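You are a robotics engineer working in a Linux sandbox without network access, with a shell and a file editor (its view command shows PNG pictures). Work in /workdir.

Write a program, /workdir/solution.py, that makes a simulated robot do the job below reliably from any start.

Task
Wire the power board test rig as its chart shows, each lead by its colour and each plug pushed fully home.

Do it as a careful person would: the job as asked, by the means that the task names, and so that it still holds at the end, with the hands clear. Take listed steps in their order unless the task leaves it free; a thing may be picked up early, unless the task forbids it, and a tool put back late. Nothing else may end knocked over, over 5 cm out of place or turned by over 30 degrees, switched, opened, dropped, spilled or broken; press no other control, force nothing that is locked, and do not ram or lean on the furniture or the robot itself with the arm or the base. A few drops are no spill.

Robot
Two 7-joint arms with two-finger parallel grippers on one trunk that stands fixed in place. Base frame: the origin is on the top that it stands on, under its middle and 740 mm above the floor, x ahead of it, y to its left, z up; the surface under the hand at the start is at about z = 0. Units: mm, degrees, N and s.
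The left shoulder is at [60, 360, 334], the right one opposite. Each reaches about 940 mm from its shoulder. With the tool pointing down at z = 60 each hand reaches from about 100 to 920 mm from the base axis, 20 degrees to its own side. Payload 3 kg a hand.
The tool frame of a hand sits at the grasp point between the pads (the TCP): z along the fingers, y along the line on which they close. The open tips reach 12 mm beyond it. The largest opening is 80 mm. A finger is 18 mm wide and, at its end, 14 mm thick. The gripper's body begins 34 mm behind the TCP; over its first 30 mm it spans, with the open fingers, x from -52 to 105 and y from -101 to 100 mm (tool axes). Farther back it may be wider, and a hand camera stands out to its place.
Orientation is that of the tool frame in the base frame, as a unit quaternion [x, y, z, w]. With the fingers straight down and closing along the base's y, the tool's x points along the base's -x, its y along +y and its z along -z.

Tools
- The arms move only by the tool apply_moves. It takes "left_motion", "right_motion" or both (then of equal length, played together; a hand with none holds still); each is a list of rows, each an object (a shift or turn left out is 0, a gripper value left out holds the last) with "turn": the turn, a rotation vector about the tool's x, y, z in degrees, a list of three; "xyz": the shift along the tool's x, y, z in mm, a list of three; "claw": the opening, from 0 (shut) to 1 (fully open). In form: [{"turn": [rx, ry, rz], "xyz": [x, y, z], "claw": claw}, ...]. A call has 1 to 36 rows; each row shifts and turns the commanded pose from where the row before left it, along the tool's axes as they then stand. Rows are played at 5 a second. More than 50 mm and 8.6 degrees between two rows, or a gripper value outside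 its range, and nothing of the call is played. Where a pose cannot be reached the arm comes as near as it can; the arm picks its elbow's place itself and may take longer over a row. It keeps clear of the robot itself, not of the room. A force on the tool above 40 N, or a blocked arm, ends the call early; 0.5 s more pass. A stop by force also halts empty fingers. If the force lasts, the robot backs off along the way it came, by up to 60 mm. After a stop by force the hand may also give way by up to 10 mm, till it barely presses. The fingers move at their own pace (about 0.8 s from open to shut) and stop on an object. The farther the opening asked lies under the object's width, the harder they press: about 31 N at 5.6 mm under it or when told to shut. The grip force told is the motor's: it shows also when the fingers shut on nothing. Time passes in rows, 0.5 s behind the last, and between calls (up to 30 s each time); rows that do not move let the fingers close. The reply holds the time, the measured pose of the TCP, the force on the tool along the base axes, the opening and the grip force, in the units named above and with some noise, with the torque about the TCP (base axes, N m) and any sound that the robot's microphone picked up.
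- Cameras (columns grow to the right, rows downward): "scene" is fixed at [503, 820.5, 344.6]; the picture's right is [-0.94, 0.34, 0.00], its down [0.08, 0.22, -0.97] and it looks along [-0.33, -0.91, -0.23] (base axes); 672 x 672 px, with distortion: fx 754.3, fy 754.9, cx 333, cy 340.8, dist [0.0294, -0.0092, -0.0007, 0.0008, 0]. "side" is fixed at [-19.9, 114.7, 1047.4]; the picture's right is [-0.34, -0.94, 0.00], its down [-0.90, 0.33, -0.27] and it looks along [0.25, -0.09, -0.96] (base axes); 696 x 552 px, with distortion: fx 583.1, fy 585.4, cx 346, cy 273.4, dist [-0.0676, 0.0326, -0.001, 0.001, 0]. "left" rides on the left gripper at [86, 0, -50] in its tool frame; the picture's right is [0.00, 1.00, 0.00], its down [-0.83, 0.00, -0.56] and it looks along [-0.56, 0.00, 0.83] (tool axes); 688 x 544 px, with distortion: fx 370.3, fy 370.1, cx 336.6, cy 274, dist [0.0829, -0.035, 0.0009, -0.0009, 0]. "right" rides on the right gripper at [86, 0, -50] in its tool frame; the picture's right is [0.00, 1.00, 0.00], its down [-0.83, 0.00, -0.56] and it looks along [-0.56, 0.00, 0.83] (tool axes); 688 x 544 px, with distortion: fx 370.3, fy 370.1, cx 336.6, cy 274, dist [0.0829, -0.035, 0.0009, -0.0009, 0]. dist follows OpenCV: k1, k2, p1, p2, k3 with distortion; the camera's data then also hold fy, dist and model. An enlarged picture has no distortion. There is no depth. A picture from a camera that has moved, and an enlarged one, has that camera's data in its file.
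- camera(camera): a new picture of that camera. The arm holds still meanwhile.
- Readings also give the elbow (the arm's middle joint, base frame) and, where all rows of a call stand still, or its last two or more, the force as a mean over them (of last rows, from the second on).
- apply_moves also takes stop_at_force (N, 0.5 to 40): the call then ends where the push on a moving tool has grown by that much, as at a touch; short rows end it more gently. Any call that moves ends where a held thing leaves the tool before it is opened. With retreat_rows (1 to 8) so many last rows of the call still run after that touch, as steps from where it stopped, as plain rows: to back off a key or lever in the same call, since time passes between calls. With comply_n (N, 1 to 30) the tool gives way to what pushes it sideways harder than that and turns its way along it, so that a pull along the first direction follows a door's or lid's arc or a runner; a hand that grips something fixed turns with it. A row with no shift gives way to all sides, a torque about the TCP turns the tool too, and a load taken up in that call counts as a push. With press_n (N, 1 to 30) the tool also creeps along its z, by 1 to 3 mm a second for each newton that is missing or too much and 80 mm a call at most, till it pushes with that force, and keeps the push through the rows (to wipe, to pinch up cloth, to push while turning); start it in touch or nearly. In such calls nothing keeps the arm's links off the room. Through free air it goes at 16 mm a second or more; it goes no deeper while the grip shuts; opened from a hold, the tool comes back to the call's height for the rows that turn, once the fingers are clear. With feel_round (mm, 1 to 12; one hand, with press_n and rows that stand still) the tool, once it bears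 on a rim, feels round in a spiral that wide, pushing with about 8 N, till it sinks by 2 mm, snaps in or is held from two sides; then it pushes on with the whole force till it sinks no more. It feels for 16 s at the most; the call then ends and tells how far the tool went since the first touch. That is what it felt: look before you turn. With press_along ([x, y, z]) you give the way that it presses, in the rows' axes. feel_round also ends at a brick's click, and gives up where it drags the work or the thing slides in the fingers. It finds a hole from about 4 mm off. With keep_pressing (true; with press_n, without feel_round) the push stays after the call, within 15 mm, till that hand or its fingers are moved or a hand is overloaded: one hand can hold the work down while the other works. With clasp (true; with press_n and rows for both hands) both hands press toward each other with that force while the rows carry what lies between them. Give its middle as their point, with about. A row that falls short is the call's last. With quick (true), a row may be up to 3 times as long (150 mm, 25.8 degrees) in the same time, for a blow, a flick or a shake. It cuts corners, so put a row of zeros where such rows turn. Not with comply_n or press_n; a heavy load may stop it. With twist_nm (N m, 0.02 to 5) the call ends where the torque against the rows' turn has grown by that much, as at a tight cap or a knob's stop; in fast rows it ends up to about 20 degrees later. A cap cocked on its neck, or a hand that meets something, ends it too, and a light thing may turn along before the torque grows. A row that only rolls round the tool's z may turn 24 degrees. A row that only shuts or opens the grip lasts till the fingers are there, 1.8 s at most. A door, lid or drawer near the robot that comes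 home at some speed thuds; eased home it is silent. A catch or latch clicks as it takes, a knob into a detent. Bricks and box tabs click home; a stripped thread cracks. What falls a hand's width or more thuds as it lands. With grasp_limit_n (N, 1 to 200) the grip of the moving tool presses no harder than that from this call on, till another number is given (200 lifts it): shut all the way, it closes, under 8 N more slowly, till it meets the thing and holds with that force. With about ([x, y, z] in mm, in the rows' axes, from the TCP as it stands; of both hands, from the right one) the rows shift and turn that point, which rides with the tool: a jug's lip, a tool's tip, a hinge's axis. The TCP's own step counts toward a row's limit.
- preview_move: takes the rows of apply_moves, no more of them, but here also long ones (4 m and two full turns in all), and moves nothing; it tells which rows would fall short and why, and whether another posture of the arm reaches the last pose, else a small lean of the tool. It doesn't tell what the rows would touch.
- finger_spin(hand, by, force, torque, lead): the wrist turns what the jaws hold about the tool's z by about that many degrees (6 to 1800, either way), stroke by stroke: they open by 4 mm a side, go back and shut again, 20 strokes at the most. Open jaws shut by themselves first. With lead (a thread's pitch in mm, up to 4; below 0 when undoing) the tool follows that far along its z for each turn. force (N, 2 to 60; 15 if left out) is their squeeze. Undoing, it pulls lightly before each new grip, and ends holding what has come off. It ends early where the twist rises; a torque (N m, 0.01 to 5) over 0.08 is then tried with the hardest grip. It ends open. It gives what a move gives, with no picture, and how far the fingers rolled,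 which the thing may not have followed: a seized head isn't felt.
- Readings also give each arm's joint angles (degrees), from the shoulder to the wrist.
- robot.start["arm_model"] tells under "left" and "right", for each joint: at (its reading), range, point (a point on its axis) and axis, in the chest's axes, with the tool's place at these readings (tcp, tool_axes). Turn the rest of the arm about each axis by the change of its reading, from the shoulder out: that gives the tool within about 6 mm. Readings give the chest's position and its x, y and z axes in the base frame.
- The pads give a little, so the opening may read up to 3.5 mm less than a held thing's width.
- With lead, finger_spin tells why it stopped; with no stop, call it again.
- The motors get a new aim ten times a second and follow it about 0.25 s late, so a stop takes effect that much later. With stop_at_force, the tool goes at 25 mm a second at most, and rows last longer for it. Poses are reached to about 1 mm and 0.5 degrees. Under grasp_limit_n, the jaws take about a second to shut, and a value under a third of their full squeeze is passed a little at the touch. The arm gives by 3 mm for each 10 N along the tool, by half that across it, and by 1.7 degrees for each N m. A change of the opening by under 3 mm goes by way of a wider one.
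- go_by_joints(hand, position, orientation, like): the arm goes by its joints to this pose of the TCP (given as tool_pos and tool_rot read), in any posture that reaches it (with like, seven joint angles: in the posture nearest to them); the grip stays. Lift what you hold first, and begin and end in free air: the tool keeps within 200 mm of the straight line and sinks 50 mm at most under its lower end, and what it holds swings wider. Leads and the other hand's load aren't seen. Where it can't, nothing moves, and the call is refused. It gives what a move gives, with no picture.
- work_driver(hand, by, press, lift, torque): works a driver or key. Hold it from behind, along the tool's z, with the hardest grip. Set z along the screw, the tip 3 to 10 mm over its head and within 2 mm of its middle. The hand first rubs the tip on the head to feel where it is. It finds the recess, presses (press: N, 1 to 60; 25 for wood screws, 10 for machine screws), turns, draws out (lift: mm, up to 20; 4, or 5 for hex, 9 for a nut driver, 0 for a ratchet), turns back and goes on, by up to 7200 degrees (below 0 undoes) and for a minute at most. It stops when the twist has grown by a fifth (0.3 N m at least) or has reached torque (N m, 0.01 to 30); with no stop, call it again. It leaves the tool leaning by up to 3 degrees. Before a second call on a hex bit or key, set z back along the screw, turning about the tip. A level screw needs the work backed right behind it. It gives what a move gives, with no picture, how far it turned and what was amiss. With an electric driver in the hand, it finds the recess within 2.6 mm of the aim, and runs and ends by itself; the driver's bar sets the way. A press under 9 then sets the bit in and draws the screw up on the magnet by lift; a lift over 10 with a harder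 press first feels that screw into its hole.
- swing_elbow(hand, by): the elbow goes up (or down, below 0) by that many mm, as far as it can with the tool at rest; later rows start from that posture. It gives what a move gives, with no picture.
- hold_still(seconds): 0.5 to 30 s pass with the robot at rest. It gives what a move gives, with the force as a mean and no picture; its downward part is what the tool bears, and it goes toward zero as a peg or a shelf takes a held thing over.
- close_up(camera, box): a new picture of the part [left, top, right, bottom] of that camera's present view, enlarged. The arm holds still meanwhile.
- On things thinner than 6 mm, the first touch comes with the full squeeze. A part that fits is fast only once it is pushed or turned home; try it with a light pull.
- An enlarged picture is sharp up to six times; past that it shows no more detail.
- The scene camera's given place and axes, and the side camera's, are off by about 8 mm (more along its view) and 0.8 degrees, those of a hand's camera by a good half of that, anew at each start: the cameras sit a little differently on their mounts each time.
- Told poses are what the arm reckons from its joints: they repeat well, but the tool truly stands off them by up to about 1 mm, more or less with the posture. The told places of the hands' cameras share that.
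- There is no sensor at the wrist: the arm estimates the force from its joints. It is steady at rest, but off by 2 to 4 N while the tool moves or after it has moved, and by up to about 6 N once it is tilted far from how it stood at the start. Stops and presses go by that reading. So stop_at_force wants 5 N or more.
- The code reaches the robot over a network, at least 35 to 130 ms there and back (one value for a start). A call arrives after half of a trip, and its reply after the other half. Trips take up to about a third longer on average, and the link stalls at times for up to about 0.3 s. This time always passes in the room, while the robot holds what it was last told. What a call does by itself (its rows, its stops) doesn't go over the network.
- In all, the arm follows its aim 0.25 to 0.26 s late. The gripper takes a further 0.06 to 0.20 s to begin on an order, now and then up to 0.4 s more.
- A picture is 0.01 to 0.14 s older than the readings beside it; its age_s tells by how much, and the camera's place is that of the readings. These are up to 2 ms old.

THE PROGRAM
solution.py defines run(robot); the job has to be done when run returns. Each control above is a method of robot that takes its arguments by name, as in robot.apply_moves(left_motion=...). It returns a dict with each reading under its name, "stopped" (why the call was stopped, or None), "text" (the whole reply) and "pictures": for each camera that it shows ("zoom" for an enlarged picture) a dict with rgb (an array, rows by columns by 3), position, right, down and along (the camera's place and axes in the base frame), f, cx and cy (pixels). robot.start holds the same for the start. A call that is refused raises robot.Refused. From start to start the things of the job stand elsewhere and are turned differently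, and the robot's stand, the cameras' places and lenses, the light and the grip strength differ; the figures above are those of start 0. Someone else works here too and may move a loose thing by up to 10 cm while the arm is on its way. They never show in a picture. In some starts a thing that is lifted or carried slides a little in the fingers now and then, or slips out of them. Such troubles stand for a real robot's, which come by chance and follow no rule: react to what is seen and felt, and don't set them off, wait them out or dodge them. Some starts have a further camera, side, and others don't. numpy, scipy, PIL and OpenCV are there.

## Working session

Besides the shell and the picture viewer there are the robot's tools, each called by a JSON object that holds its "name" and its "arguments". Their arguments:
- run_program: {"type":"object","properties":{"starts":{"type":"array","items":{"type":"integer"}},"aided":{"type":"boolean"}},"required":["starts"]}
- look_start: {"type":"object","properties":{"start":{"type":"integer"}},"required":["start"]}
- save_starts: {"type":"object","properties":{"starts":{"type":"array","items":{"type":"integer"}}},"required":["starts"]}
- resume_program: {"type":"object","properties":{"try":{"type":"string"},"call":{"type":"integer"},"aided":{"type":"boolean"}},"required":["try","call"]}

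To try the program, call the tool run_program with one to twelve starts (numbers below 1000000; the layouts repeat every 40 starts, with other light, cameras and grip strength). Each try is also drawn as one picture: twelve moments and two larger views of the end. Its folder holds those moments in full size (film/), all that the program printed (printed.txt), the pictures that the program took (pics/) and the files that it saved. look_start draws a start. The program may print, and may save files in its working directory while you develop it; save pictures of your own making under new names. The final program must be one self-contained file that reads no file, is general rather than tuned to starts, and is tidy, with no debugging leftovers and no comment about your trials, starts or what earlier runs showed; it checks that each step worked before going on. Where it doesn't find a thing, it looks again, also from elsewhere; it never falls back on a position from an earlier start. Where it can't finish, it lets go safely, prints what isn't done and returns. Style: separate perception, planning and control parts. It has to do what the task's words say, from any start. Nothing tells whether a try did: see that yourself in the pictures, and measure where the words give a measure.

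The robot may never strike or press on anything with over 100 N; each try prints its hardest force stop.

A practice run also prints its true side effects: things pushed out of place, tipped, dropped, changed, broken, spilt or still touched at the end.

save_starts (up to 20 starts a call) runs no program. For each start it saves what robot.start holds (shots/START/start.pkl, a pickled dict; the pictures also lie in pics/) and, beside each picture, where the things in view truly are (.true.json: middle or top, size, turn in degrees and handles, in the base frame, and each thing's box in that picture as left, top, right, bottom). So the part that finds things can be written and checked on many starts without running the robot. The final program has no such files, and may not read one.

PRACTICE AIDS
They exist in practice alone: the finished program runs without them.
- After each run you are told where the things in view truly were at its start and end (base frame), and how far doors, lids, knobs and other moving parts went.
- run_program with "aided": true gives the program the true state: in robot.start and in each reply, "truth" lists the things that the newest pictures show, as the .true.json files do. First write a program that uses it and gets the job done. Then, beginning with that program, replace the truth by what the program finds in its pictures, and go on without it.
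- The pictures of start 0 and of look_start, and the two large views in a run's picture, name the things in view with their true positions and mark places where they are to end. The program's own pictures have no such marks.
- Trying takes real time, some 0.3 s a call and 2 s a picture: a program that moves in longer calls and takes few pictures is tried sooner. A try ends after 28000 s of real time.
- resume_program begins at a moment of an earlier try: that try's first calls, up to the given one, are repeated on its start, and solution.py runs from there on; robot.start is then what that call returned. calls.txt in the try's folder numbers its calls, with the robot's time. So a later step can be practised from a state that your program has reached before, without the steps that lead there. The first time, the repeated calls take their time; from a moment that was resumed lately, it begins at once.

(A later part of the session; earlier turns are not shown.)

```bash
cd /workdir && cat src/e_leads.py
```

```text
# ---- Leads ---------------------------------------------------------------------------

MAP_STEP = 1.25


@dataclass
class Plug:
    """A plug's pose: the middle of its barrel's front face, and the way its pin points."""
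    front: np.ndarray
    direction: np.ndarray

    def point(self, back):
        return self.front - np.asarray(back)[..., None] * self.direction

    def in_frame(self, position, axes):
        return Plug((self.front - position) @ axes, self.direction @ axes)


class Sight:
    """What a view shows of the leads, in the picture and on a level grid.

    solid tells for points how far they are from the things that can hide the table.
    """

    def __init__(self, view, grid, solid):
        self.view, self.grid = view, grid
        coarse = grid[::3, ::3]
        clear = view.shows(coarse) & ~view.behind_fingers(coarse)
        for share in np.array([0, 15, 36, 60, 85, 110, 150, 200, 250, 300]) / (view.position[2] - grid[0, 0, 2]):
            if share < 0.9:
                clear &= solid(coarse + share * (view.position - coarse)) > 1
        self.clear = np.kron(clear, np.ones((3, 3), bool))[:grid.shape[0], :grid.shape[1]]
        neutral = np.median(view.sample(coarse)[clear] if clear.any() else view.image.reshape(-1, 3), 0)
        distance = np.linalg.norm(view.position - grid.mean((0, 1)))
        self.shares = colour_shares(view.image, neutral, 30 * view.focal[0] / min(distance, 1.2 * view.position[2]))
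        self.maps = {colour: self.sample(colour, grid) * self.clear for colour in COLOURS}
        self.darkness = -np.log(view.image.mean(-1) + 5)

    def sample(self, colour, points):
        return self.view.sample(points, np.ascontiguousarray(self.shares[..., COLOURS.index(colour)]))


def patch_means(flat, cells, headings, along, across):
    """For each cell and heading, a map's mean over a patch: a range along the heading, and one on both sides of it."""
    ahead, aside = np.meshgrid(np.arange(along[0], along[1] + 0.1, 2.5), np.arange(across[0], across[1] + 0.1, 1.5))
    offsets = np.concatenate([ahead + 1j * aside, ahead - 1j * aside]).ravel() / MAP_STEP
    offsets = np.exp(1j * np.radians(headings))[..., None] * offsets
    padded = np.pad(flat, 50)
    steps = np.round(offsets.real).astype(int) * padded.shape[1] + np.round(offsets.imag).astype(int)
    return padded.ravel()[((cells + 50) @ (padded.shape[1], 1))[:, None, None] + steps].mean(-1)


def spaced(places, scores, least, spacing):
    """Indices of the places that score over least, the best first and none within spacing of a better one."""
    chosen = []
    for index in np.argsort(-scores)[:np.sum(scores > least)]:
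        if not chosen or np.linalg.norm(places[chosen] - places[index], axis=1).min() > spacing:
            chosen.append(index)
    return chosen


def spot_plugs(sights, colour):
    """Whatever looks like a plug of that colour lying on the sights' grids, the likeliest first."""
    pattern = [((-12.5, 12.5), (1, 4), 1), ((-15, 15), (8.5, 11.5), -1), ((17, 32), (1, 4), -0.8), ((-27, -17), (1, 1), 0.3)]
    headings = np.arange(0, 360, 10)
    places, scores = [], []
    for sight in sights:
        flat = sight.maps[colour]
        cells = np.argwhere(cv2.blur(flat, (7, 7)) > 0.55)[::2]
        places.append(sight.grid[tuple(cells.T)])
        scores.append(sum(weight * patch_means(flat, cells, headings, *patch) for *patch, weight in pattern))
    places, scores = np.concatenate(places), np.concatenate(scores)
    directions = compass(headings[scores.argmax(1)])
    return [Plug(places[k] + BARREL_LENGTH / 2 * directions[k], directions[k])
            for k in spaced(places, scores.max(1), 0.75, 32)]


def outline_contrast(sight, colour, plug, gap):
    """How well the outline of a barrel in that pose lies on an edge of that colour, from 0 to 1."""
    ray = unit(plug.point(BARREL_LENGTH / 2) - sight.view.position)
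    side = unit(np.cross(plug.direction, ray))
    far = np.cross(side, plug.direction) * -np.sign(plug.direction @ ray)
    ahead = unit(plug.direction - ray * (plug.direction @ ray))
    stations = plug.point(np.linspace(2, 25, 12))
    angles = np.radians([-55, -45, -35, 35, 45, 55])[:, None]
    rim = plug.front + PLUG_RADIUS * (np.cos(angles) * far + np.sin(angles) * side)
    edge = np.concatenate([stations + PLUG_RADIUS * side, stations - PLUG_RADIUS * side, rim])
    outward = np.repeat([side, -side, ahead], [len(stations), len(stations), len(rim)], 0)
    points = edge + np.linspace(-gap, gap, 6)[:, None, None] * outward
    shares = sight.sample(colour, points)
    steps = shares[:3] - shares[3:]
    if colour == "black":                       # a shadow passes for black too, but it has no sharp edge
        darkness = sight.view.sample(points, sight.darkness)
        steps = shares[:3].mean(0) * np.tanh(3 * (darkness[:3] - darkness[3:]).mean(0))
    return np.mean(steps)


def fit_plug(sights, colour, guess):
    """The pose near guess that best fits sights from several places, and how well it fits in the first one.

    A plug is taken to lie flat on the table unless it fits clearly better raised or tilted.
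    """
    def posed(change):
        x, y, swing, rise, tilt = np.append(change, (0, 0))[:5]
        direction = compass(bearing(guess.direction) + 3 * swing) * np.cos(tilt / 20) + UP * np.sin(tilt / 20)
        return Plug(middle + (x, y, 0) + rise * towards / towards[2] + direction * BARREL_LENGTH / 2, direction)

    def misfit(change, gap):
        plug = posed(change)
        sunk = max(0.0, PLUG_RADIUS - plug.point([0, BARREL_LENGTH])[:, 2].min())
        return 0.02 * sunk - np.mean([outline_contrast(sight, colour, plug, gap) for sight in sights])

    def refined(change):
        for gap in (4.0, 2.0, 1.0):
            simplex = change + gap / 2 * np.vstack([np.zeros(len(change)), np.eye(len(change))])
            options = {"initial_simplex": simplex, "xatol": 0.05, "fatol": 1e-3}
            change = minimize(misfit, change, (gap,), "Nelder-Mead", options=options).x
        return change

    middle = np.append(guess.point(BARREL_LENGTH / 2)[:2], PLUG_RADIUS)
    towards = sights[0].view.position - middle
    flat = refined(np.zeros(3))
    free = refined(min((np.array([0, 0, 0, rise, 0.0]) for rise in range(0, 50, 4)), key=lambda start: misfit(start, 5.0)))
    plug = posed(free if misfit(free, 1.5) < misfit(flat, 1.5) - 0.12 else flat)
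    return plug, outline_contrast(sights[0], colour, plug, 2.0)


@dataclass
class Rod:
    """A short, straight piece of a lead: a part of its cable, or a barrel."""
    middle: np.ndarray
    heading: float
    radius: float


def barrel_of(plug):
    return Rod(plug.point(14), bearing(plug.direction), PLUG_RADIUS)


def fit_rod(sights, colour, guess):
    """The rod near guess, at any height, on which the sights agree; and how clearly they show it."""
    aside, height, swing = (values.ravel() for values in np.meshgrid(
        np.arange(-18.0, 19), np.arange(guess.radius, 55, 2.5), np.arange(-24, 25, 8)))
    across = compass(guess.heading + 90)
    middles = guess.middle * (1, 1, 0) + aside[:, None] * across + height[:, None] * UP
    line = middles[:, None] + np.linspace(-10, 10, 7)[:, None] * compass(guess.heading + swing)[:, None]

    def share(sight, offset):
        return np.mean([sight.sample(colour, line + side * offset * across) for side in (-1, 1)], (0, 2))

    clearness = np.min([share(sight, guess.radius - 1.2) - share(sight, guess.radius + 2.5) for sight in sights], 0)
    best = np.argmax(clearness - (np.abs(aside) + height) / 400)
    return Rod(middles[best], guess.heading + swing[best], guess.radius), clearness[best]


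class Survey:
    """Where the leads lie, from sights that share a grid."""

    def __init__(self, sights):
        self.grid = sights[0].grid
        nearness = [sight.clear / np.linalg.norm(self.grid - sight.view.position, axis=-1) for sight in sights]
        best = np.argmax(nearness, 0)
        self.maps = {colour: np.choose(best, [sight.maps[colour] for sight in sights]) for colour in COLOURS}
        self.plugs = {colour: spot_plugs(sights, colour) for colour in COLOURS}

    def cells(self, points):
        cells = np.round((points - self.grid[0, 0])[..., :2] / MAP_STEP).astype(int)
        return np.clip(cells, 0, np.array(self.grid.shape[:2]) - 1)

    def hindrance(self, colour, places, headings):
        """How much other leads are in the way of fingers that take hold at places: 0 is not at all, 1 is badly."""
        others = np.max([flat for other, flat in self.maps.items() if other != colour], 0)
        cells, headings = self.cells(np.reshape(places, (-1, 3))), np.reshape(headings, (-1, 1))
        between, under = (patch_means(others, cells, headings, (-10, 10), across)[:, 0] for across in ((0, 8), (9, 22)))
        return (5 * between + 2.5 * under).reshape(np.shape(places)[:-1])

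    def trail(self, colour, plug, bridge):
        """The part of a colour's map that hangs together with a plug, over gaps of up to bridge mm."""
        shown = self.maps[colour] > 0.45
        parts = ndimage.label(ndimage.distance_transform_edt(~shown) <= bridge / 2 / MAP_STEP, np.ones((3, 3)))[0]
        return shown & (parts == parts[tuple(self.cells(plug.point(BARREL_LENGTH / 2)))])

    def lies_on_top(self, colour, plugs):
        """Whether the cable shows unbroken from one plug to the other, so that no lead lies across it."""
        return bool(self.trail(colour, plugs[0], 0)[tuple(self.cells(plugs[1].point(BARREL_LENGTH / 2)))])

    def curl(self, colour, plug, anchor):
        """How far the cable curls round a plug, anticlockwise, from the way it leaves to the anchor that it runs to."""
        middle, leaves = plug.point(BARREL_LENGTH / 2), bearing(-plug.direction)
        offsets = self.grid[self.trail(colour, plug, 16)] - middle
        angles = wrapped(bearing(offsets[np.linalg.norm(offsets, axis=1) > 25]) - leaves)
        curl = wrapped(bearing(anchor - middle) - leaves)
        short_way, long_way = (len(np.unique(angles[side * curl * angles > 30 * abs(curl)] // 15)) for side in (1, -1))
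        return curl - 360 * np.sign(curl) * (abs(curl) > 75 and long_way > short_way + 1)

    def cable_holds(self, colour, shown):
        """The places, in a part of a colour's map, where the cable runs straight and alone."""
        flat, cells, headings = self.maps[colour], np.argwhere(shown), np.arange(0, 180, 10)
        scores = (patch_means(flat, cells, headings, (-10, 10), (0.5, 0.5))
                  - patch_means(flat, cells, headings, (-10, 10), (4.5, 6))
                  - 2 * patch_means(flat, cells, headings, (-10, 10), (7.5, 20)))
        places = self.grid[tuple(cells.T)]
        return [Rod(np.append(places[k, :2], CABLE_RADIUS), headings[scores[k].argmax()], CABLE_RADIUS)
                for k in spaced(places, scores.max(1), 0.45, 18)]


# ---- A plug in its socket ------------------------------------------------------------

def plug_gap(view, socket):
    """How far a plug stands proud of its socket in an enlarged, slanting view, or None if there is no plug.

    Also gives how clear the view of the socket's ring is, from 0 to 1.
    """
    image = np.log(cv2.GaussianBlur(view.image, (0, 0), 1.0) + 12)

    def edge(points, across):
        steps = view.sample(points + across, image) - view.sample(points - across, image)
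        return np.tanh(2 * np.linalg.norm(steps, axis=-1)).mean(-1)

    def arcs(first, last):
        """Directions from the socket's axis, by their angle to either side of the camera."""
        return compass(bearing(view.position - socket) + np.outer(np.linspace(first, last, 15), (1, -1)).ravel())

    ring, foot, flanks, shoulders = arcs(4, 120), arcs(2, 65), arcs(90, 90), arcs(105, 140)
    middles = socket + level_grid((-5, 5.1), (-5, 5.1), 0, 0.2).reshape(-1, 1, 3)
    clearness = edge(middles + RING_RADIUS * ring, 0.35 * ring)
    middle, radius = middles[None, clearness.argmax()], PLUG_RADIUS - 0.2
    if edge(middle + np.linspace(12, 26, len(flanks))[:, None] * UP + radius * flanks, flanks)[0] < 0.55:
        return None, clearness.max()
    gaps = np.arange(-0.6, PIN_LENGTH, 0.2)
    fronts = middle + gaps[:, None, None] * UP
    fits = (edge(fronts + radius * foot, 0.5 * UP) - gaps / 100
            + 0.7 * edge(fronts + (BARREL_LENGTH - 1.6) * UP + radius * shoulders, 0.5 * UP))
    return gaps[fits.argmax()], clearness.max()
```

```bash
cd /workdir && cat src/p_job.py
```

```text
# ======================================================================================
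# The job
# ======================================================================================

MOST_ROUNDS = 60
RIG_VIEWS = [(135, -20, 380), (180, -40, 410), (225, -20, 380), (180, -15, 450),        # heading, lean, distance
             (150, -30, 450), (210, -30, 450), (180, -28, 330), (165, -8, 400), (195, -8, 400)]
TABLE_VIEWS = [(150, 180, -35), (-180, 180, -35)]                                       # y, heading, lean
FURTHER_VIEWS = [(0, 180, -48), (280, 200, -30), (-300, 160, -30), (100, 100, -20), (-100, 260, -20)]
SOCKET_VIEWS = [(0, 10), (70, 3), (-70, 3), (0, -4)]                                    # change of y, lean


class Job:
    def __init__(self, robot):
        self.link = Link(robot)
        self.room = Room({name: Arm(name, robot.start) for name in HANDS})
        self.hands = {name: Hand(self.link, self.room, name) for name in HANDS}
        self.progress = None

    # ---- Looking ----

    @staticmethod
    def park(hand):
        key = key_at([490, 330 * HANDS[hand.name], 540], 180, 0)
        if np.linalg.norm(hand.position - key[:3]) > 5:
            hand.travel_to(key)

    def make_room_for(self, hand):
        self.park(self.hands[other_hand(hand.name)])

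    @staticmethod
    def look_from(hand, key):
        hand.travel_to(key)
        return hand.look()

    def find_rig(self, hand):
        """The middle of the row of sockets."""
        for y, lean in ((0, -15), (80, -25), (-80, -25), (0, -35)):
            view = attempt(self.look_from, hand, viewpoint(np.array([330, y, PANEL_Z]), 180, lean, 450))
            rings = find_rings(view) if view else []
            if len(rings) >= SOCKET_COUNT - 2:
                self.room.place_rig(rings)
                return rings.mean(0)
        raise Setback("the row of sockets is not to be seen")

    def measure_rig(self, hand, middle):
        """Finds the sockets, and how the hand's camera is off, from as many views as it takes."""
        views = []
        for slant in RIG_VIEWS:
            views += filter(None, [attempt(self.look_from, hand, viewpoint(middle, *slant))])
            found = len(views) >= 4 and calibrate(views)
            if found:
                hand.mount, hand.sockets = found
                return
        raise Setback("the sockets cannot be measured")

    def read_wiring(self, hand):
        for offset in ((50, 0, 338), (20, 0, 310), (70, 60, 370), (70, -60, 370)):
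            view = attempt(self.look_from, hand, key_at(hand.sockets.mean(0) + offset, 180, 0))
            wiring = view and read_chart(view, hand.sockets)
            if wiring:
                return wiring
        raise Setback("the chart cannot be read")

    def get_ready(self):
        left, right = self.hands["left"], self.hands["right"]
        for hand in (left, right):
            hand.open_to(NARROW + 3)
            raised = shifted(hand.key, max(0, 400 - hand.position[2]) * UP)
            hand.follow(raised, key_at([470, raised[1], 480], *raised[3:]), length=48)
        self.park(right)
        middle = self.find_rig(left)
        self.measure_rig(left, middle)
        self.park(left)
        self.measure_rig(right, middle)
        self.progress = Progress((left.sockets + right.sockets) / 2, self.read_wiring(right))
        self.room.place_rig(self.progress.sockets)

    def look_over_table(self, hand, viewings):
        grid = level_grid((-70, self.room.front_x - 2), (-470, 450), PLUG_RADIUS, MAP_STEP)
        views = [attempt(self.look_from, hand, viewpoint(np.array([self.room.front_x - 90, y, 0]), heading, lean, 380))
                 for y, heading, lean in sorted(viewings, key=lambda viewing: viewing[0] * HANDS[hand.name])]
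        self.park(hand)
        return [Sight(view, grid, self.room.solid_distance) for view in views if view]

    def choose(self):
        """Surveys the table, from more places if need be; gives the next errand."""
        hand = min(self.hands.values(), key=lambda hand: hand.position[2])
        self.make_room_for(hand)
        sights, errand = [], None
        for viewings in (TABLE_VIEWS, FURTHER_VIEWS):
            sights += self.look_over_table(hand, viewings)
            errand = sights and Chooser(self.room, self.progress, Survey(sights)).next_errand()
            if errand and errand.merit > FAIR_MERIT:
                break
        if not errand:
            raise Setback("no loose plug can be got at")
        return errand

    def hand_for(self, k):
        """The hand that gets at a socket more freely, which is that of the far side."""
        return self.hands["right" if self.progress.sockets[k][1] > 0 else "left"]

    def inspect(self, k):
        """Notes how proud the plug in a socket stands, or that there is none."""
        hand, findings = self.hand_for(k), []
        socket = hand.sockets[k]
        self.make_room_for(hand)
        for aside, lean in SOCKET_VIEWS:
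            target = np.array([socket[0], socket[1].clip(-150, 150) + aside, socket[2]])
            view = attempt(self.look_from, hand, viewpoint(target, 180, lean, 350))
            if view:
                findings.append(plug_gap(hand.look_enlarged(view.project(socket)), socket))
                if findings[-1][1] > 0.85:
                    break
        if not findings:
            raise Setback("the socket cannot be looked at")
        gap = max(findings, key=lambda finding: finding[1])[0]
        if gap is None:
            self.set_seated(k, False)
        else:
            self.progress.gaps[k] = gap

    # ---- Doing ----

    def set_seated(self, k, seated):
        self.progress.set_seated(k, seated)
        self.room.plugged = self.progress.sockets[list(self.progress.seated)]

    def use(self, hand, skill, *arguments):
        """Lets a hand do something among the leads, and takes it clear of them whatever came of that."""
        self.make_room_for(hand)
        outcome = attempt(skill, hand, *arguments)
        attempt(withdraw, hand)
        return outcome

    def carry_out(self, errand):
        skill = {"plug": plug_in, "unplug": unplug, "rake": rake, "drag": drag, "fetch": drag}[errand.kind]
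        self.progress.note(errand)
        if self.use(self.hands[errand.plan.hand], skill, errand):
            self.set_seated(errand.socket, True)

    def push(self, k):
        hand, pushes = self.hand_for(k), self.progress.pushes[k]
        self.progress.pushes[k] += 1
        self.use(hand, push_again, hand.sockets[k], self.progress.gaps.pop(k), pushes)

    def check_plugs(self):
        """Looks at the plugs that are in doubt, and pushes those that stand proud, till none does.

        All are in doubt once one was heard to come out; and at the end, since work on one may have tugged another.
        """
        while True:
            if self.link.heard_pop or len(self.progress.seated) == SOCKET_COUNT:
                self.progress.gaps.clear()
            self.link.heard_pop = False
            for k in self.progress.in_doubt():
                attempt(self.inspect, k)
            if not self.progress.to_push():
                return
            for k in self.progress.to_push():
                attempt(self.push, k)

    def next_round(self):
        """Does the next errand and checks on the plugs; tells whether there was an errand to do."""
        errand = len(self.progress.seated) < SOCKET_COUNT and attempt(self.choose)
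        if errand:
            attempt(self.carry_out, errand)
        if not errand or errand.kind in ("fetch", "unplug"):
            self.progress.gaps.clear()
        self.check_plugs()
        return bool(errand)

    def work(self):
        idle_rounds = 0
        for _ in range(MOST_ROUNDS):
            idle_rounds = 0 if self.next_round() else idle_rounds + 1
            if len(self.progress.gaps) == SOCKET_COUNT or idle_rounds == 3:
                return

    def finish(self):
        for hand in sorted(self.hands.values(), key=lambda hand: hand.position[2]):
            attempt(self.park, hand)
        print(self.progress.report() if self.progress else "Not done: no lead is plugged in.")


def run(robot):
    job = Job(robot)
    for _ in range(2):
        attempt(job.get_ready)
        if job.progress:
            job.work()
            break
    job.finish()
```

```bash
cd /workdir && cat src/c_sockets.py src/d_things.py src/g_arm.py src/h_routes.py
```

```text
# ---- Sockets -------------------------------------------------------------------------

def disc_contrast(flat, radius, gap):
    """How clearly a disc of that radius (pixels) stands out all round, at each pixel."""
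    steps = []
    for direction in circle_directions(12)[:, :2]:
        inner, outer = (np.roll(flat, -np.round(direction * r).astype(int), (0, 1))
                        for r in (radius - gap, radius + gap))
        steps.append(outer - inner)
    steps = np.array(steps)
    return np.sort(np.sum(steps * unit(steps.mean(0)), -1), 0)[1]


def fit_ring(view, guess):
    """The point near guess round which a ring's rim is the same all the way; and how nearly so, from 0 to 1."""
    directions, radii = circle_directions(36), np.arange(RING_RADIUS - 3, RING_RADIUS + 3.1, 0.5)
    middle = np.array(guess, float)
    for _ in range(6):
        colours = view.sample(middle + directions[:, None] * radii[:, None])
        profile = np.median(colours, 0)
        slope, unlike = np.gradient(profile, radii, axis=0), np.mean((colours - profile) ** 2, (1, 2))
        weights = 1 / np.hypot(1, unlike / (2 * np.median(unlike) + 1e-6))
        outward = -np.sum((colours - profile) * slope, (1, 2)) / (np.sum(slope ** 2) + 1e-6)
        middle[:2] += np.linalg.lstsq(directions[:, :2] * weights[:, None], outward * weights, rcond=None)[0].clip(-2, 2)
    contrast = np.var(profile, 0).mean()
    return middle, contrast / (contrast + unlike.mean() + 1e-6)


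def find_rings(view):
    """The middles of the free sockets that a view shows."""
    grid = level_grid((220.0, 480.0), (-480.0, 480.0), PANEL_Z, 0.8)
    flat = np.sqrt(cv2.GaussianBlur(view.sample(grid), (0, 0), 1.0))
    score = disc_contrast(flat, RING_RADIUS / 0.8, 2.4) * view.shows(grid, 12)
    fits = [fit_ring(view, grid[tuple(index)]) for index in peaks(score, 15, 0.35)[:30]]
    rings = np.reshape([middle for middle, roundness in fits if roundness > 0.8], (-1, 3))
    return rings[largest_row(rings)]


def largest_row(points):
    """Which points lie on the fullest straight row that runs across in front of the robot."""
    best = np.zeros(len(points), bool)
    for point in points:
        for slope in np.linspace(-0.2, 0.2, 21):
            near = np.abs(points[:, 0] - point[0] - slope * (points[:, 1] - point[1])) < 6
            if near.sum() > best.sum():
                best = near
    return best & (best.sum() > 2)


def group_sightings(views):
    """For each socket, from left to right, its (view, pixel) in the views that show it."""
    groups = []
    for view in views:
        rings = find_rings(view)
        for ring in rings:
            near = [g for g in groups if np.linalg.norm(np.mean(g["places"], 0) - ring) < 17]
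            if not near:
                groups.append({"places": [], "seen": []})
                near = groups[-1:]
            near[0]["places"].append(ring)
            near[0]["seen"].append((view, view.project(ring)))
    groups = [g for g in groups if len(g["seen"]) >= 2]
    groups.sort(key=lambda g: -g["places"][0][1])
    return [g["seen"] for g in groups]


def calibrate(views):
    """The camera's mount and the sockets' places that best explain the views, or None if a socket is missing."""
    sightings = group_sightings(views)
    if len(sightings) != SOCKET_COUNT:
        return None

    def misfit(unknowns):
        mount, sockets = unknowns[:6], unknowns[6:].reshape(-1, 3)
        for view in views:
            view.set_mount(mount)
        errors = [view.project(socket) - pixel for socket, seen in zip(sockets, sightings) for view, pixel in seen]
        return np.concatenate([*errors, (sockets[:, 2] - PANEL_Z) * 0.3, mount * 0.02])

    guess = [np.mean([view.on_level(pixel, PANEL_Z) for view, pixel in seen], 0) for seen in sightings]
    fit = least_squares(misfit, np.concatenate([np.zeros(6), *guess]), loss="soft_l1", f_scale=0.4)
    if np.median(np.abs(misfit(fit.x))) > 0.6:
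        return None
    return fit.x[:6], fit.x[6:].reshape(-1, 3)


# ---- Colours and the chart -----------------------------------------------------------

# The leads' colours, as multiples of a neutral grey in the same light.
TINTS = {"red": (1.12, 0.34, 0.31), "yellow": (1.33, 1.10, 0.28), "green": (0.39, 0.74, 0.43),
         "blue": (0.34, 0.53, 1.00)}
COLOURS = [*TINTS, "black"]


def chroma(tint):
    level = np.mean(tint, -1, keepdims=True)
    return (tint - level) / (level + 0.1)


def colour_shares(image, neutral, width):
    """How far each pixel has each of COLOURS, from 0 to 1. Black is what is dark and under width pixels wide."""
    tint = cv2.GaussianBlur(image, (0, 0), 0.7) / np.asarray(neutral, np.float32)
    typical = chroma(np.array(list(TINTS.values()), np.float32))
    along = chroma(tint) @ unit(typical).T.astype(np.float32)
    shares = np.clip(along / np.linalg.norm(typical, axis=1) * 1.4 - 0.2, 0, 1) * (along == along.max(-1, keepdims=True))
    level = tint.mean(-1)
    size = 2 * int(width / 2) + 1
    ground = cv2.blur(cv2.morphologyEx(level, cv2.MORPH_CLOSE, np.ones((size, size), np.uint8)), (size, size))
    black = np.clip((0.65 - level / ground) / 0.22, 0, 1) * np.clip(1 - 2 * shares.max(-1), 0, 1)
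    return np.dstack([shares, black]).astype(np.float32)


def read_chart(view, sockets):
    """For each colour, the two sockets that the chart joins with it; None if the chart can't be read.

    The chart draws the sockets in the rig's own order, and a line drops from each of them.
    """
    across, height = np.meshgrid(np.arange(380.0, -380.0, -1) + sockets[:, 1].mean(), np.arange(20.0, 220.0))
    sheet = view.sample(np.stack([sockets[:, 0].mean() + 140 + 0.31 * height, across, height], -1))
    paper = np.percentile(sheet[:80, 280:-280].reshape(-1, 3), 70, axis=0)
    shares = colour_shares(sheet, 0.8 * paper, 16)
    votes = Counter()
    for row in np.where(shares.max(-1) > 0.4, shares.argmax(-1), -1):
        runs = [(colour, len(list(run))) for colour, run in groupby(row) if colour >= 0]
        lines = tuple(colour for colour, width in runs if 3 <= width <= 10)
        if sorted(lines) == sorted(2 * list(range(len(COLOURS)))):
            votes[lines] += 1
    if not votes or max(votes.values()) < 5:
        return None
    lines = np.array(max(votes, key=votes.get))
    return {colour: np.flatnonzero(lines == k).tolist() for k, colour in enumerate(COLOURS)}


# ======================================================================================
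# Planning
# ======================================================================================

# ---- The arms and the room -----------------------------------------------------------

# Spheres (x, y, z, radius) in the tool frame that cover the wrist, the hand and its camera.
WRIST_SPHERES = [(0, 0, -242, 52), (0, 0, -197, 50), (0, 0, -160, 46), (0, 0, -125, 46), (0, 62, -122, 30)]
HAND_SPHERES = ([(0, y, -78, 30) for y in (-75, -38, 0, 38, 75)]
                + [(x, y, -43, 9) for x in (-12, 12) for y in np.linspace(-93, 93, 11)]
                + [(-47, y, z, 6) for y in (-11, 11) for z in (-50, -76)]
                + [(89, 0, -66, 19), (58, 0, -80, 10)])
FINGER_SPHERES = [(x, side * y, z, 3) for x in (-6, 6) for side in (-1, 1) for y, z in ((19, 2), (29, -27))]
TOOL_SPHERES = np.array(WRIST_SPHERES + HAND_SPHERES + FINGER_SPHERES, float)
UPPER_ARM, FOREARM, WRIST = slice(0, 5), slice(7, 11), slice(13, 20)    # indices into Arm.spheres
HAND = slice(-len(HAND_SPHERES + FINGER_SPHERES), None)
BASE_BERTH = 27.0                               # the robot keeps each arm this much farther from the other's base


class Arm:
    """Kinematics of one arm. Postures q come in arrays with one row of joint angles each."""

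    def __init__(self, name, start):
        model, chest, chest_axes = start["arm_model"][name], start["chest position"], np.array(start["chest axes"])
        self.name = name
        self.limits = np.array(model["range"], float)
        self.reference = np.array(model["at"], float)
        self.points = np.array(model["point"]) @ chest_axes + chest
        self.axes = unit(np.array(model["axis"]) @ chest_axes)
        self.tcp = np.array(model["tcp"]) @ chest_axes + chest
        self.tool = Rotation.from_matrix((np.array(model["tool_axes"]) @ chest_axes).T).as_matrix()
        self.skew = np.array([np.cross(np.eye(3), axis) for axis in self.axes])

    def frames(self, q):
        """The tool's place and axes, and each joint's point and axis."""
        angle = np.radians(np.atleast_2d(q) - self.reference)[..., None, None]
        joints = np.eye(3) + np.sin(angle) * self.skew + (1 - np.cos(angle)) * (self.skew @ self.skew)
        turned = np.broadcast_to(np.eye(3), (len(angle), 3, 3))
        shift = np.zeros((len(angle), 3))
        points, axes = [], []
        for j in range(7):
            points.append(turned @ self.points[j] + shift)
            axes.append(turned @ self.axes[j])
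            turned = turned @ joints[:, j]
            shift = points[-1] - turned @ self.points[j]
        return turned @ self.tcp + shift, turned @ self.tool, np.stack(points, 1), np.stack(axes, 1)

    def solve(self, q, position, axes=None, steps=4):
        """Moves the joints as little as possible to a tool pose, as the robot's own control does.

        Without axes only the place is held. Also returns what is left of the error, in mm.
        """
        lever = 300.0
        q = np.array(np.atleast_2d(q), float)
        for _ in range(steps):
            at, tool, points, joint_axes = self.frames(q)
            error = (position - at) / lever
            jacobian = np.cross(joint_axes, at[:, None] - points) / lever
            if axes is not None:
                twist = Rotation.from_matrix(axes @ tool.transpose(0, 2, 1)).as_rotvec()
                error = np.concatenate([error, twist], 1)
                jacobian = np.concatenate([jacobian, joint_axes], 2)
            normal = jacobian.transpose(0, 2, 1) @ jacobian + 1e-4 * np.eye(error.shape[1])
            change = (jacobian @ np.linalg.solve(normal, error[..., None]))[..., 0]
            change *= np.minimum(1, 0.5 / np.maximum(np.abs(change).max(1, keepdims=True), 1e-9))
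            q = np.clip(q + np.degrees(change), *self.limits.T)
        return q, np.linalg.norm(error, axis=1) * lever

    def postures(self, position, axes, tries=120):
        """A spread of the ordinary postures that reach a tool pose: none with the shoulder turned over."""
        seeds = np.random.default_rng(0).uniform((-90, -30, -90, 100, -150, -10, -190), (90, 60, 90, 165, 150, 110, 100),
                                                 (tries, 7))
        q, error = self.solve(seeds, position, axes, steps=22)
        q = q[(error < 0.5) & np.all(np.abs(q[:, :3]) < (125, 75, 125), 1)]
        return q[np.unique(np.round(q / 14), axis=0, return_index=True)[1]]

    def joint_margin(self, q):
        return np.minimum(q - self.limits[:, 0], self.limits[:, 1] - q).min(-1)

    def base_distance(self, points):
        foot = self.points[0] * (1, 1, 0)
        return reduce(np.minimum, [segment_distance(points, foot, self.points[0]) - 66,
                                   segment_distance(points, foot - 95 * X_AXIS + 50 * UP, foot) - 74,
                                   box_distance(points, foot - (160, 97, 50), foot + (40, 97, 30))])

    def spheres(self, q):
        at, tool, points, axes = self.frames(q)
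        shoulder, elbow, wrist = points[:, 1], points[:, 3], points[:, 5]
        forearm = axes[:, 4] * np.sign(np.sum(axes[:, 4] * (wrist - elbow), 1))[:, None]
        links = [(shoulder + k * axes[:, 1], 62) for k in (-60, 60)]
        links += [(shoulder + k * (points[:, 2] - shoulder), 62) for k in (0.35, 0.6, 0.85)]
        links += [(elbow + k * axes[:, 3], 58) for k in (-50, 50)]
        links += [(wrist - k * forearm, 60) for k in (370, 300, 230)]
        links += [(wrist - k * forearm + side * axes[:, 5], 38) for k, side in ((170, 60), (115, 78), (65, 85))]
        links += [(wrist + 65 * axes[:, 5], 55), (wrist, 55)]
        centres = np.concatenate([np.stack([centre for centre, _ in links], 1),
                                  at[:, None] + TOOL_SPHERES[:, :3] @ tool.transpose(0, 2, 1)], 1)
        return centres, np.concatenate([[radius for _, radius in links], TOOL_SPHERES[:, 3]])


def box_distance(points, low, high):
    x, y, z = (np.maximum(low[k] - points[..., k], points[..., k] - high[k]) for k in range(3))
    outside = np.sqrt(np.maximum(x, 0) ** 2 + np.maximum(y, 0) ** 2 + np.maximum(z, 0) ** 2)
    return outside + np.minimum(np.maximum(np.maximum(x, y), z), 0)


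def segment_distance(points, start, end):
    offset, span = points - np.asarray(start, float), np.subtract(end, start, dtype=float)
    along = np.clip(offset @ span / (span @ span), 0, 1)
    return np.sqrt((offset - along[..., None] * span) ** 2 @ np.ones(3))


def trunk_distance(points):
    """The distance to the robot's trunk, with its bracket and its camera post."""
    return reduce(np.minimum, [segment_distance(points, (0, 0, -50), (0, 0, 20)) - 62,
                               box_distance(points, (-106, -28, 60), (88, 28, 117)),
                               segment_distance(points, (-9, 0, 107), (-200, 0, 1020)) - 25])


def sphere_gaps(centres, radii, other_centres, other_radii):
    """For each sphere, the gap to the nearest of the others."""
    square = (np.sum(centres ** 2, -1)[..., None] + np.sum(other_centres ** 2, -1)[..., None, :]
              - 2 * centres @ np.swapaxes(other_centres, -1, -2))
    return (np.sqrt(np.maximum(square, 0)) - other_radii).min(-1) - radii


class Room:
    """What the arms must keep clear of. The rig's parts are placed from its sockets."""

    def __init__(self, arms):
        self.arms = arms
        self.resting = {}                       # each arm's posture while the other one works
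        self.plugged = []                       # the sockets that hold a plug
        self.row_x, self.left_y, self.right_y = 300.0, 400.0, -230.0    # a wide berth till the rig is seen

    def place_rig(self, sockets):
        self.row_x, self.left_y, self.right_y = sockets[:, 0].mean(), sockets[:, 1].max() + 33, sockets[:, 1].min() - 31

    @property
    def front_x(self):
        return self.row_x - 19

    def case_distance(self, points):
        return box_distance(points, (self.front_x, self.right_y, -99), (self.row_x + 108, self.left_y, PANEL_Z))

    def furniture_distance(self, points, in_transit):
        x, z = points[..., 0] - self.row_x, points[..., 2]
        displays = np.maximum(
            box_distance(points, (self.row_x + 55, self.right_y, 0), (self.row_x + 108, self.left_y, 100)),
            (55 - x) * 0.84 + (z - PANEL_Z) * 0.54)
        chart = np.maximum((122 - x) * 0.955 + z * 0.296, z - 275)
        gaps = [z, self.case_distance(points), displays, chart, 320 - x, points[..., 1] - (self.right_y - 290)]
        for socket in self.plugged:
            gaps.append(segment_distance(points, socket, socket + 34 * UP) - PLUG_RADIUS)
        if in_transit:
            gaps.append(z - ARCH_TOP)
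        return reduce(np.minimum, gaps)

    def robot_distance(self, points, berth=0.0):
        bases = [arm.base_distance(points) - berth for arm in self.arms.values()]
        return reduce(np.minimum, bases, trunk_distance(points))

    def solid_distance(self, points):
        """The distance to the fixed things that can hide a part of the table."""
        return np.minimum(self.case_distance(points), self.robot_distance(points))

    def robot_gaps(self, arm, centres, radii):
        """Each sphere's gap to the trunk, to both arms' bases, to the other arm and to its own arm."""
        other = self.arms[other_hand(arm.name)]
        other_centres, other_radii = other.spheres(self.resting[other.name])
        gaps = reduce(np.minimum, [trunk_distance(centres) - radii, other.base_distance(centres) - radii - BASE_BERTH,
                                   sphere_gaps(centres, radii, other_centres[0], other_radii) - 10])
        gaps[:, FOREARM.start:] = np.minimum(gaps, arm.base_distance(centres) - radii)[:, FOREARM.start:]
        for part, own in ((slice(WRIST.start, None), UPPER_ARM), (HAND, slice(FOREARM.start, WRIST.start))):
            gaps[:, part] = np.minimum(gaps[:, part], sphere_gaps(centres[:, part], radii[part],
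                                                                  centres[:, own], radii[own]))
        return gaps

    def furniture_safety(self, centres, radii, in_transit):
        wanted = np.full(len(radii), 30.0)
        wanted[HAND] = 20.0 if in_transit else 6.0
        return ((self.furniture_distance(centres, in_transit) - radii) / wanted).min(1)

    def safety(self, arm, q, in_transit=False):
        """1 where a posture has ample room in every respect, down to 0 at a touch or a joint's limit."""
        q = np.atleast_2d(q)
        centres, radii = arm.spheres(q)
        body = self.robot_gaps(arm, centres, radii).min(1)
        inside = -box_distance(centres[:, -1], (-100, -600, -100), (700, 600, 650))
        return np.min([self.furniture_safety(centres, radii, in_transit), (body - 6) / 24, inside / 30,
                       arm.joint_margin(q) / 10, np.ones(len(q))], 0)

    def tool_safety(self, keys):
        """The same for the tool alone at an array of keys, whichever arm is to take them."""
        flat = np.reshape(keys, (-1, 5))
        centres, radii = flat[:, None, :3] + TOOL_SPHERES[:, :3] @ attitude(flat).transpose(0, 2, 1), TOOL_SPHERES[:, 3]
        body = (self.robot_distance(centres, BASE_BERTH) - radii).min(1)
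        return np.minimum(self.furniture_safety(centres, radii, False), (body - 6) / 24).reshape(np.shape(keys)[:-1])


# ---- Routes --------------------------------------------------------------------------
# A tool pose is written as a key: x, y, z, heading, lean. The heading is the compass direction
# of the hand's camera side. With a lean over 0 that side is low and the fingers point away from it.

SAFE = 0.35                                     # the least safety that a route may have
HOVER_Z = ARCH_TOP + 35


def key_at(position, heading, lean):
    x, y, z = np.moveaxis(np.asarray(position, float), -1, 0)
    return np.stack(np.broadcast_arrays(x, y, z, heading, lean), -1)


def shifted(key, shift):
    return key + np.concatenate([shift, np.zeros(np.shape(shift)[:-1] + (2,))], -1)


def hover(key):
    """The key straight above, clear of all cables. The hand comes and goes that way, so that it hooks none."""
    return shifted(key, np.multiply.outer(HOVER_Z - key[..., 2], UP))


def attitude(key):
    key = np.asarray(key, float)
    return Rotation.from_euler("ZY", key[..., 3:], degrees=True).as_matrix() @ axes_from(-UP, X_AXIS)


def trace(route, length=30.0, angle=7.5):
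    """Splits a route (keys along the first axis, possibly in batches) into short steps."""
    steps = []
    for start, end in zip(route[:-1], route[1:]):
        change = end - start
        count = max(np.linalg.norm(change[..., :3], axis=-1).max(initial=0) / length,
                    np.linalg.norm(change[..., 3:], axis=-1).max(initial=0) / angle)
        count = max(1, int(np.ceil(count)))
        steps += [start + change * k / count for k in range(1, count + 1)]
    return steps


def rehearse(room, arm, q, route, length=35.0):
    """Plays routes from the postures q, one of each per row. Gives the least safety met, and the last postures."""
    q = np.array(np.atleast_2d(q), float)
    route = [np.broadcast_to(key, (len(q), 5)) for key in route]
    least = np.ones(len(q))
    for key in trace(route, length, length / 4):
        alive = np.flatnonzero(least > 0)
        if not len(alive):
            break
        moved, error = arm.solve(q[alive], key[alive, :3], attitude(key[alive]), steps=3)
        swing = np.abs(moved - q[alive]).max(1)
        least[alive] = np.min([least[alive], room.safety(arm, moved), (45 - swing) / 15, 2 - error], 0)
        q[alive] = moved
    return least, q


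def roomy_steps(room, arm, start, change):
    """The steps of a change of key that an arm has room for from where it is, with its fingers clear of the ground."""
    def headroom(key):
        return key[2] - (25 if key[0] < room.front_x - 28 else PANEL_Z + 27)

    steps, q = [start], room.resting[arm.name]
    needed = min(SAFE, room.safety(arm, q)[0] - 0.05)
    for key in trace([start, start + change], 5.0, 4.0):
        safety, q = rehearse(room, arm, q, [steps[-1], key])
        if safety[0] < needed or headroom(key) < min(0, headroom(start) - 0.1):
            break
        steps.append(key)
    return steps[1:]


def safe_postures(room, arm, key, in_transit=True):
    """Postures at a key, with their safety; those that are like the arm's present one come first."""
    present = room.resting[arm.name]
    nearest, error = arm.solve(present, key[:3], attitude(key), steps=20)
    q = np.concatenate([nearest[error < 0.5], arm.postures(key[:3], attitude(key))])
    if not len(q):
        return q, np.zeros(0)
    safety = room.safety(arm, q, in_transit)
    order = np.argsort(np.abs(q - present).sum(1) / 600 - safety)
    order = order[safety[order] > SAFE]
    return q[order], safety[order]


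def find_way(room, arm, goal):
    """Postures through which the empty hand can go from where it is to the goal, or None."""
    start = room.resting[arm.name]
    needed = min(0.8, room.safety(arm, goal, True)[0] - 0.1)
    lacks = {aloft: max(0.0, needed + 0.1 - room.safety(arm, start, aloft)[0]) for aloft in (True, False)}

    def clear(a, b):
        """A start that lacks room is put up with, but less and less as the arm leaves it."""
        q = np.linspace(a, b, 2 + int(np.abs(b - a).max() / 4))
        grace = np.clip(1.2 - np.abs(q - start).max(1) / 40, 0, 1)
        return all(np.all(room.safety(arm, q, aloft) >= needed - grace * lack)
                   for aloft, lack in lacks.items() if aloft or lacks[True] > 0)

    if clear(start, goal):
        return [goal]
    random = np.random.default_rng(0)
    trees = ([(start, None)], [(goal, None)])
    for attempt in range(1500):
        grown, other = trees[attempt % 2], trees[1 - attempt % 2]
        aim = start + (goal - start) * random.random(7) + random.normal(0, 15 + attempt / 25, 7)
        parent = min(grown, key=lambda node: np.sum((node[0] - aim) ** 2))
        aim = parent[0] + (aim - parent[0]) * min(1, 60 / np.abs(aim - parent[0]).max())
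        if not clear(parent[0], aim):
            continue
        grown.append((aim, parent))
        mate = min(other, key=lambda node: np.sum((node[0] - aim) ** 2))
        if clear(aim, mate[0]):
            way = branch(grown[-1])[::-1] + branch(mate)
            return shortened(way if attempt % 2 == 0 else way[::-1], clear)[1:]
    return None


def branch(node):
    return [node[0]] + (branch(node[1]) if node[1] else [])


def shortened(way, clear):
    for far in range(len(way) - 1, 0, -1):
        if far == 1 or clear(way[0], way[far]):
            return [way[0]] + shortened(way[far:], clear)
    return way


def viewpoint(target, heading, lean, distance):
    """The key from which the hand's camera looks at a target."""
    axes = attitude(key_at(target, heading, lean))
    return key_at(target - axes @ (CAMERA_AT + distance * CAMERA_AXES[:, 2]), heading, lean)
```

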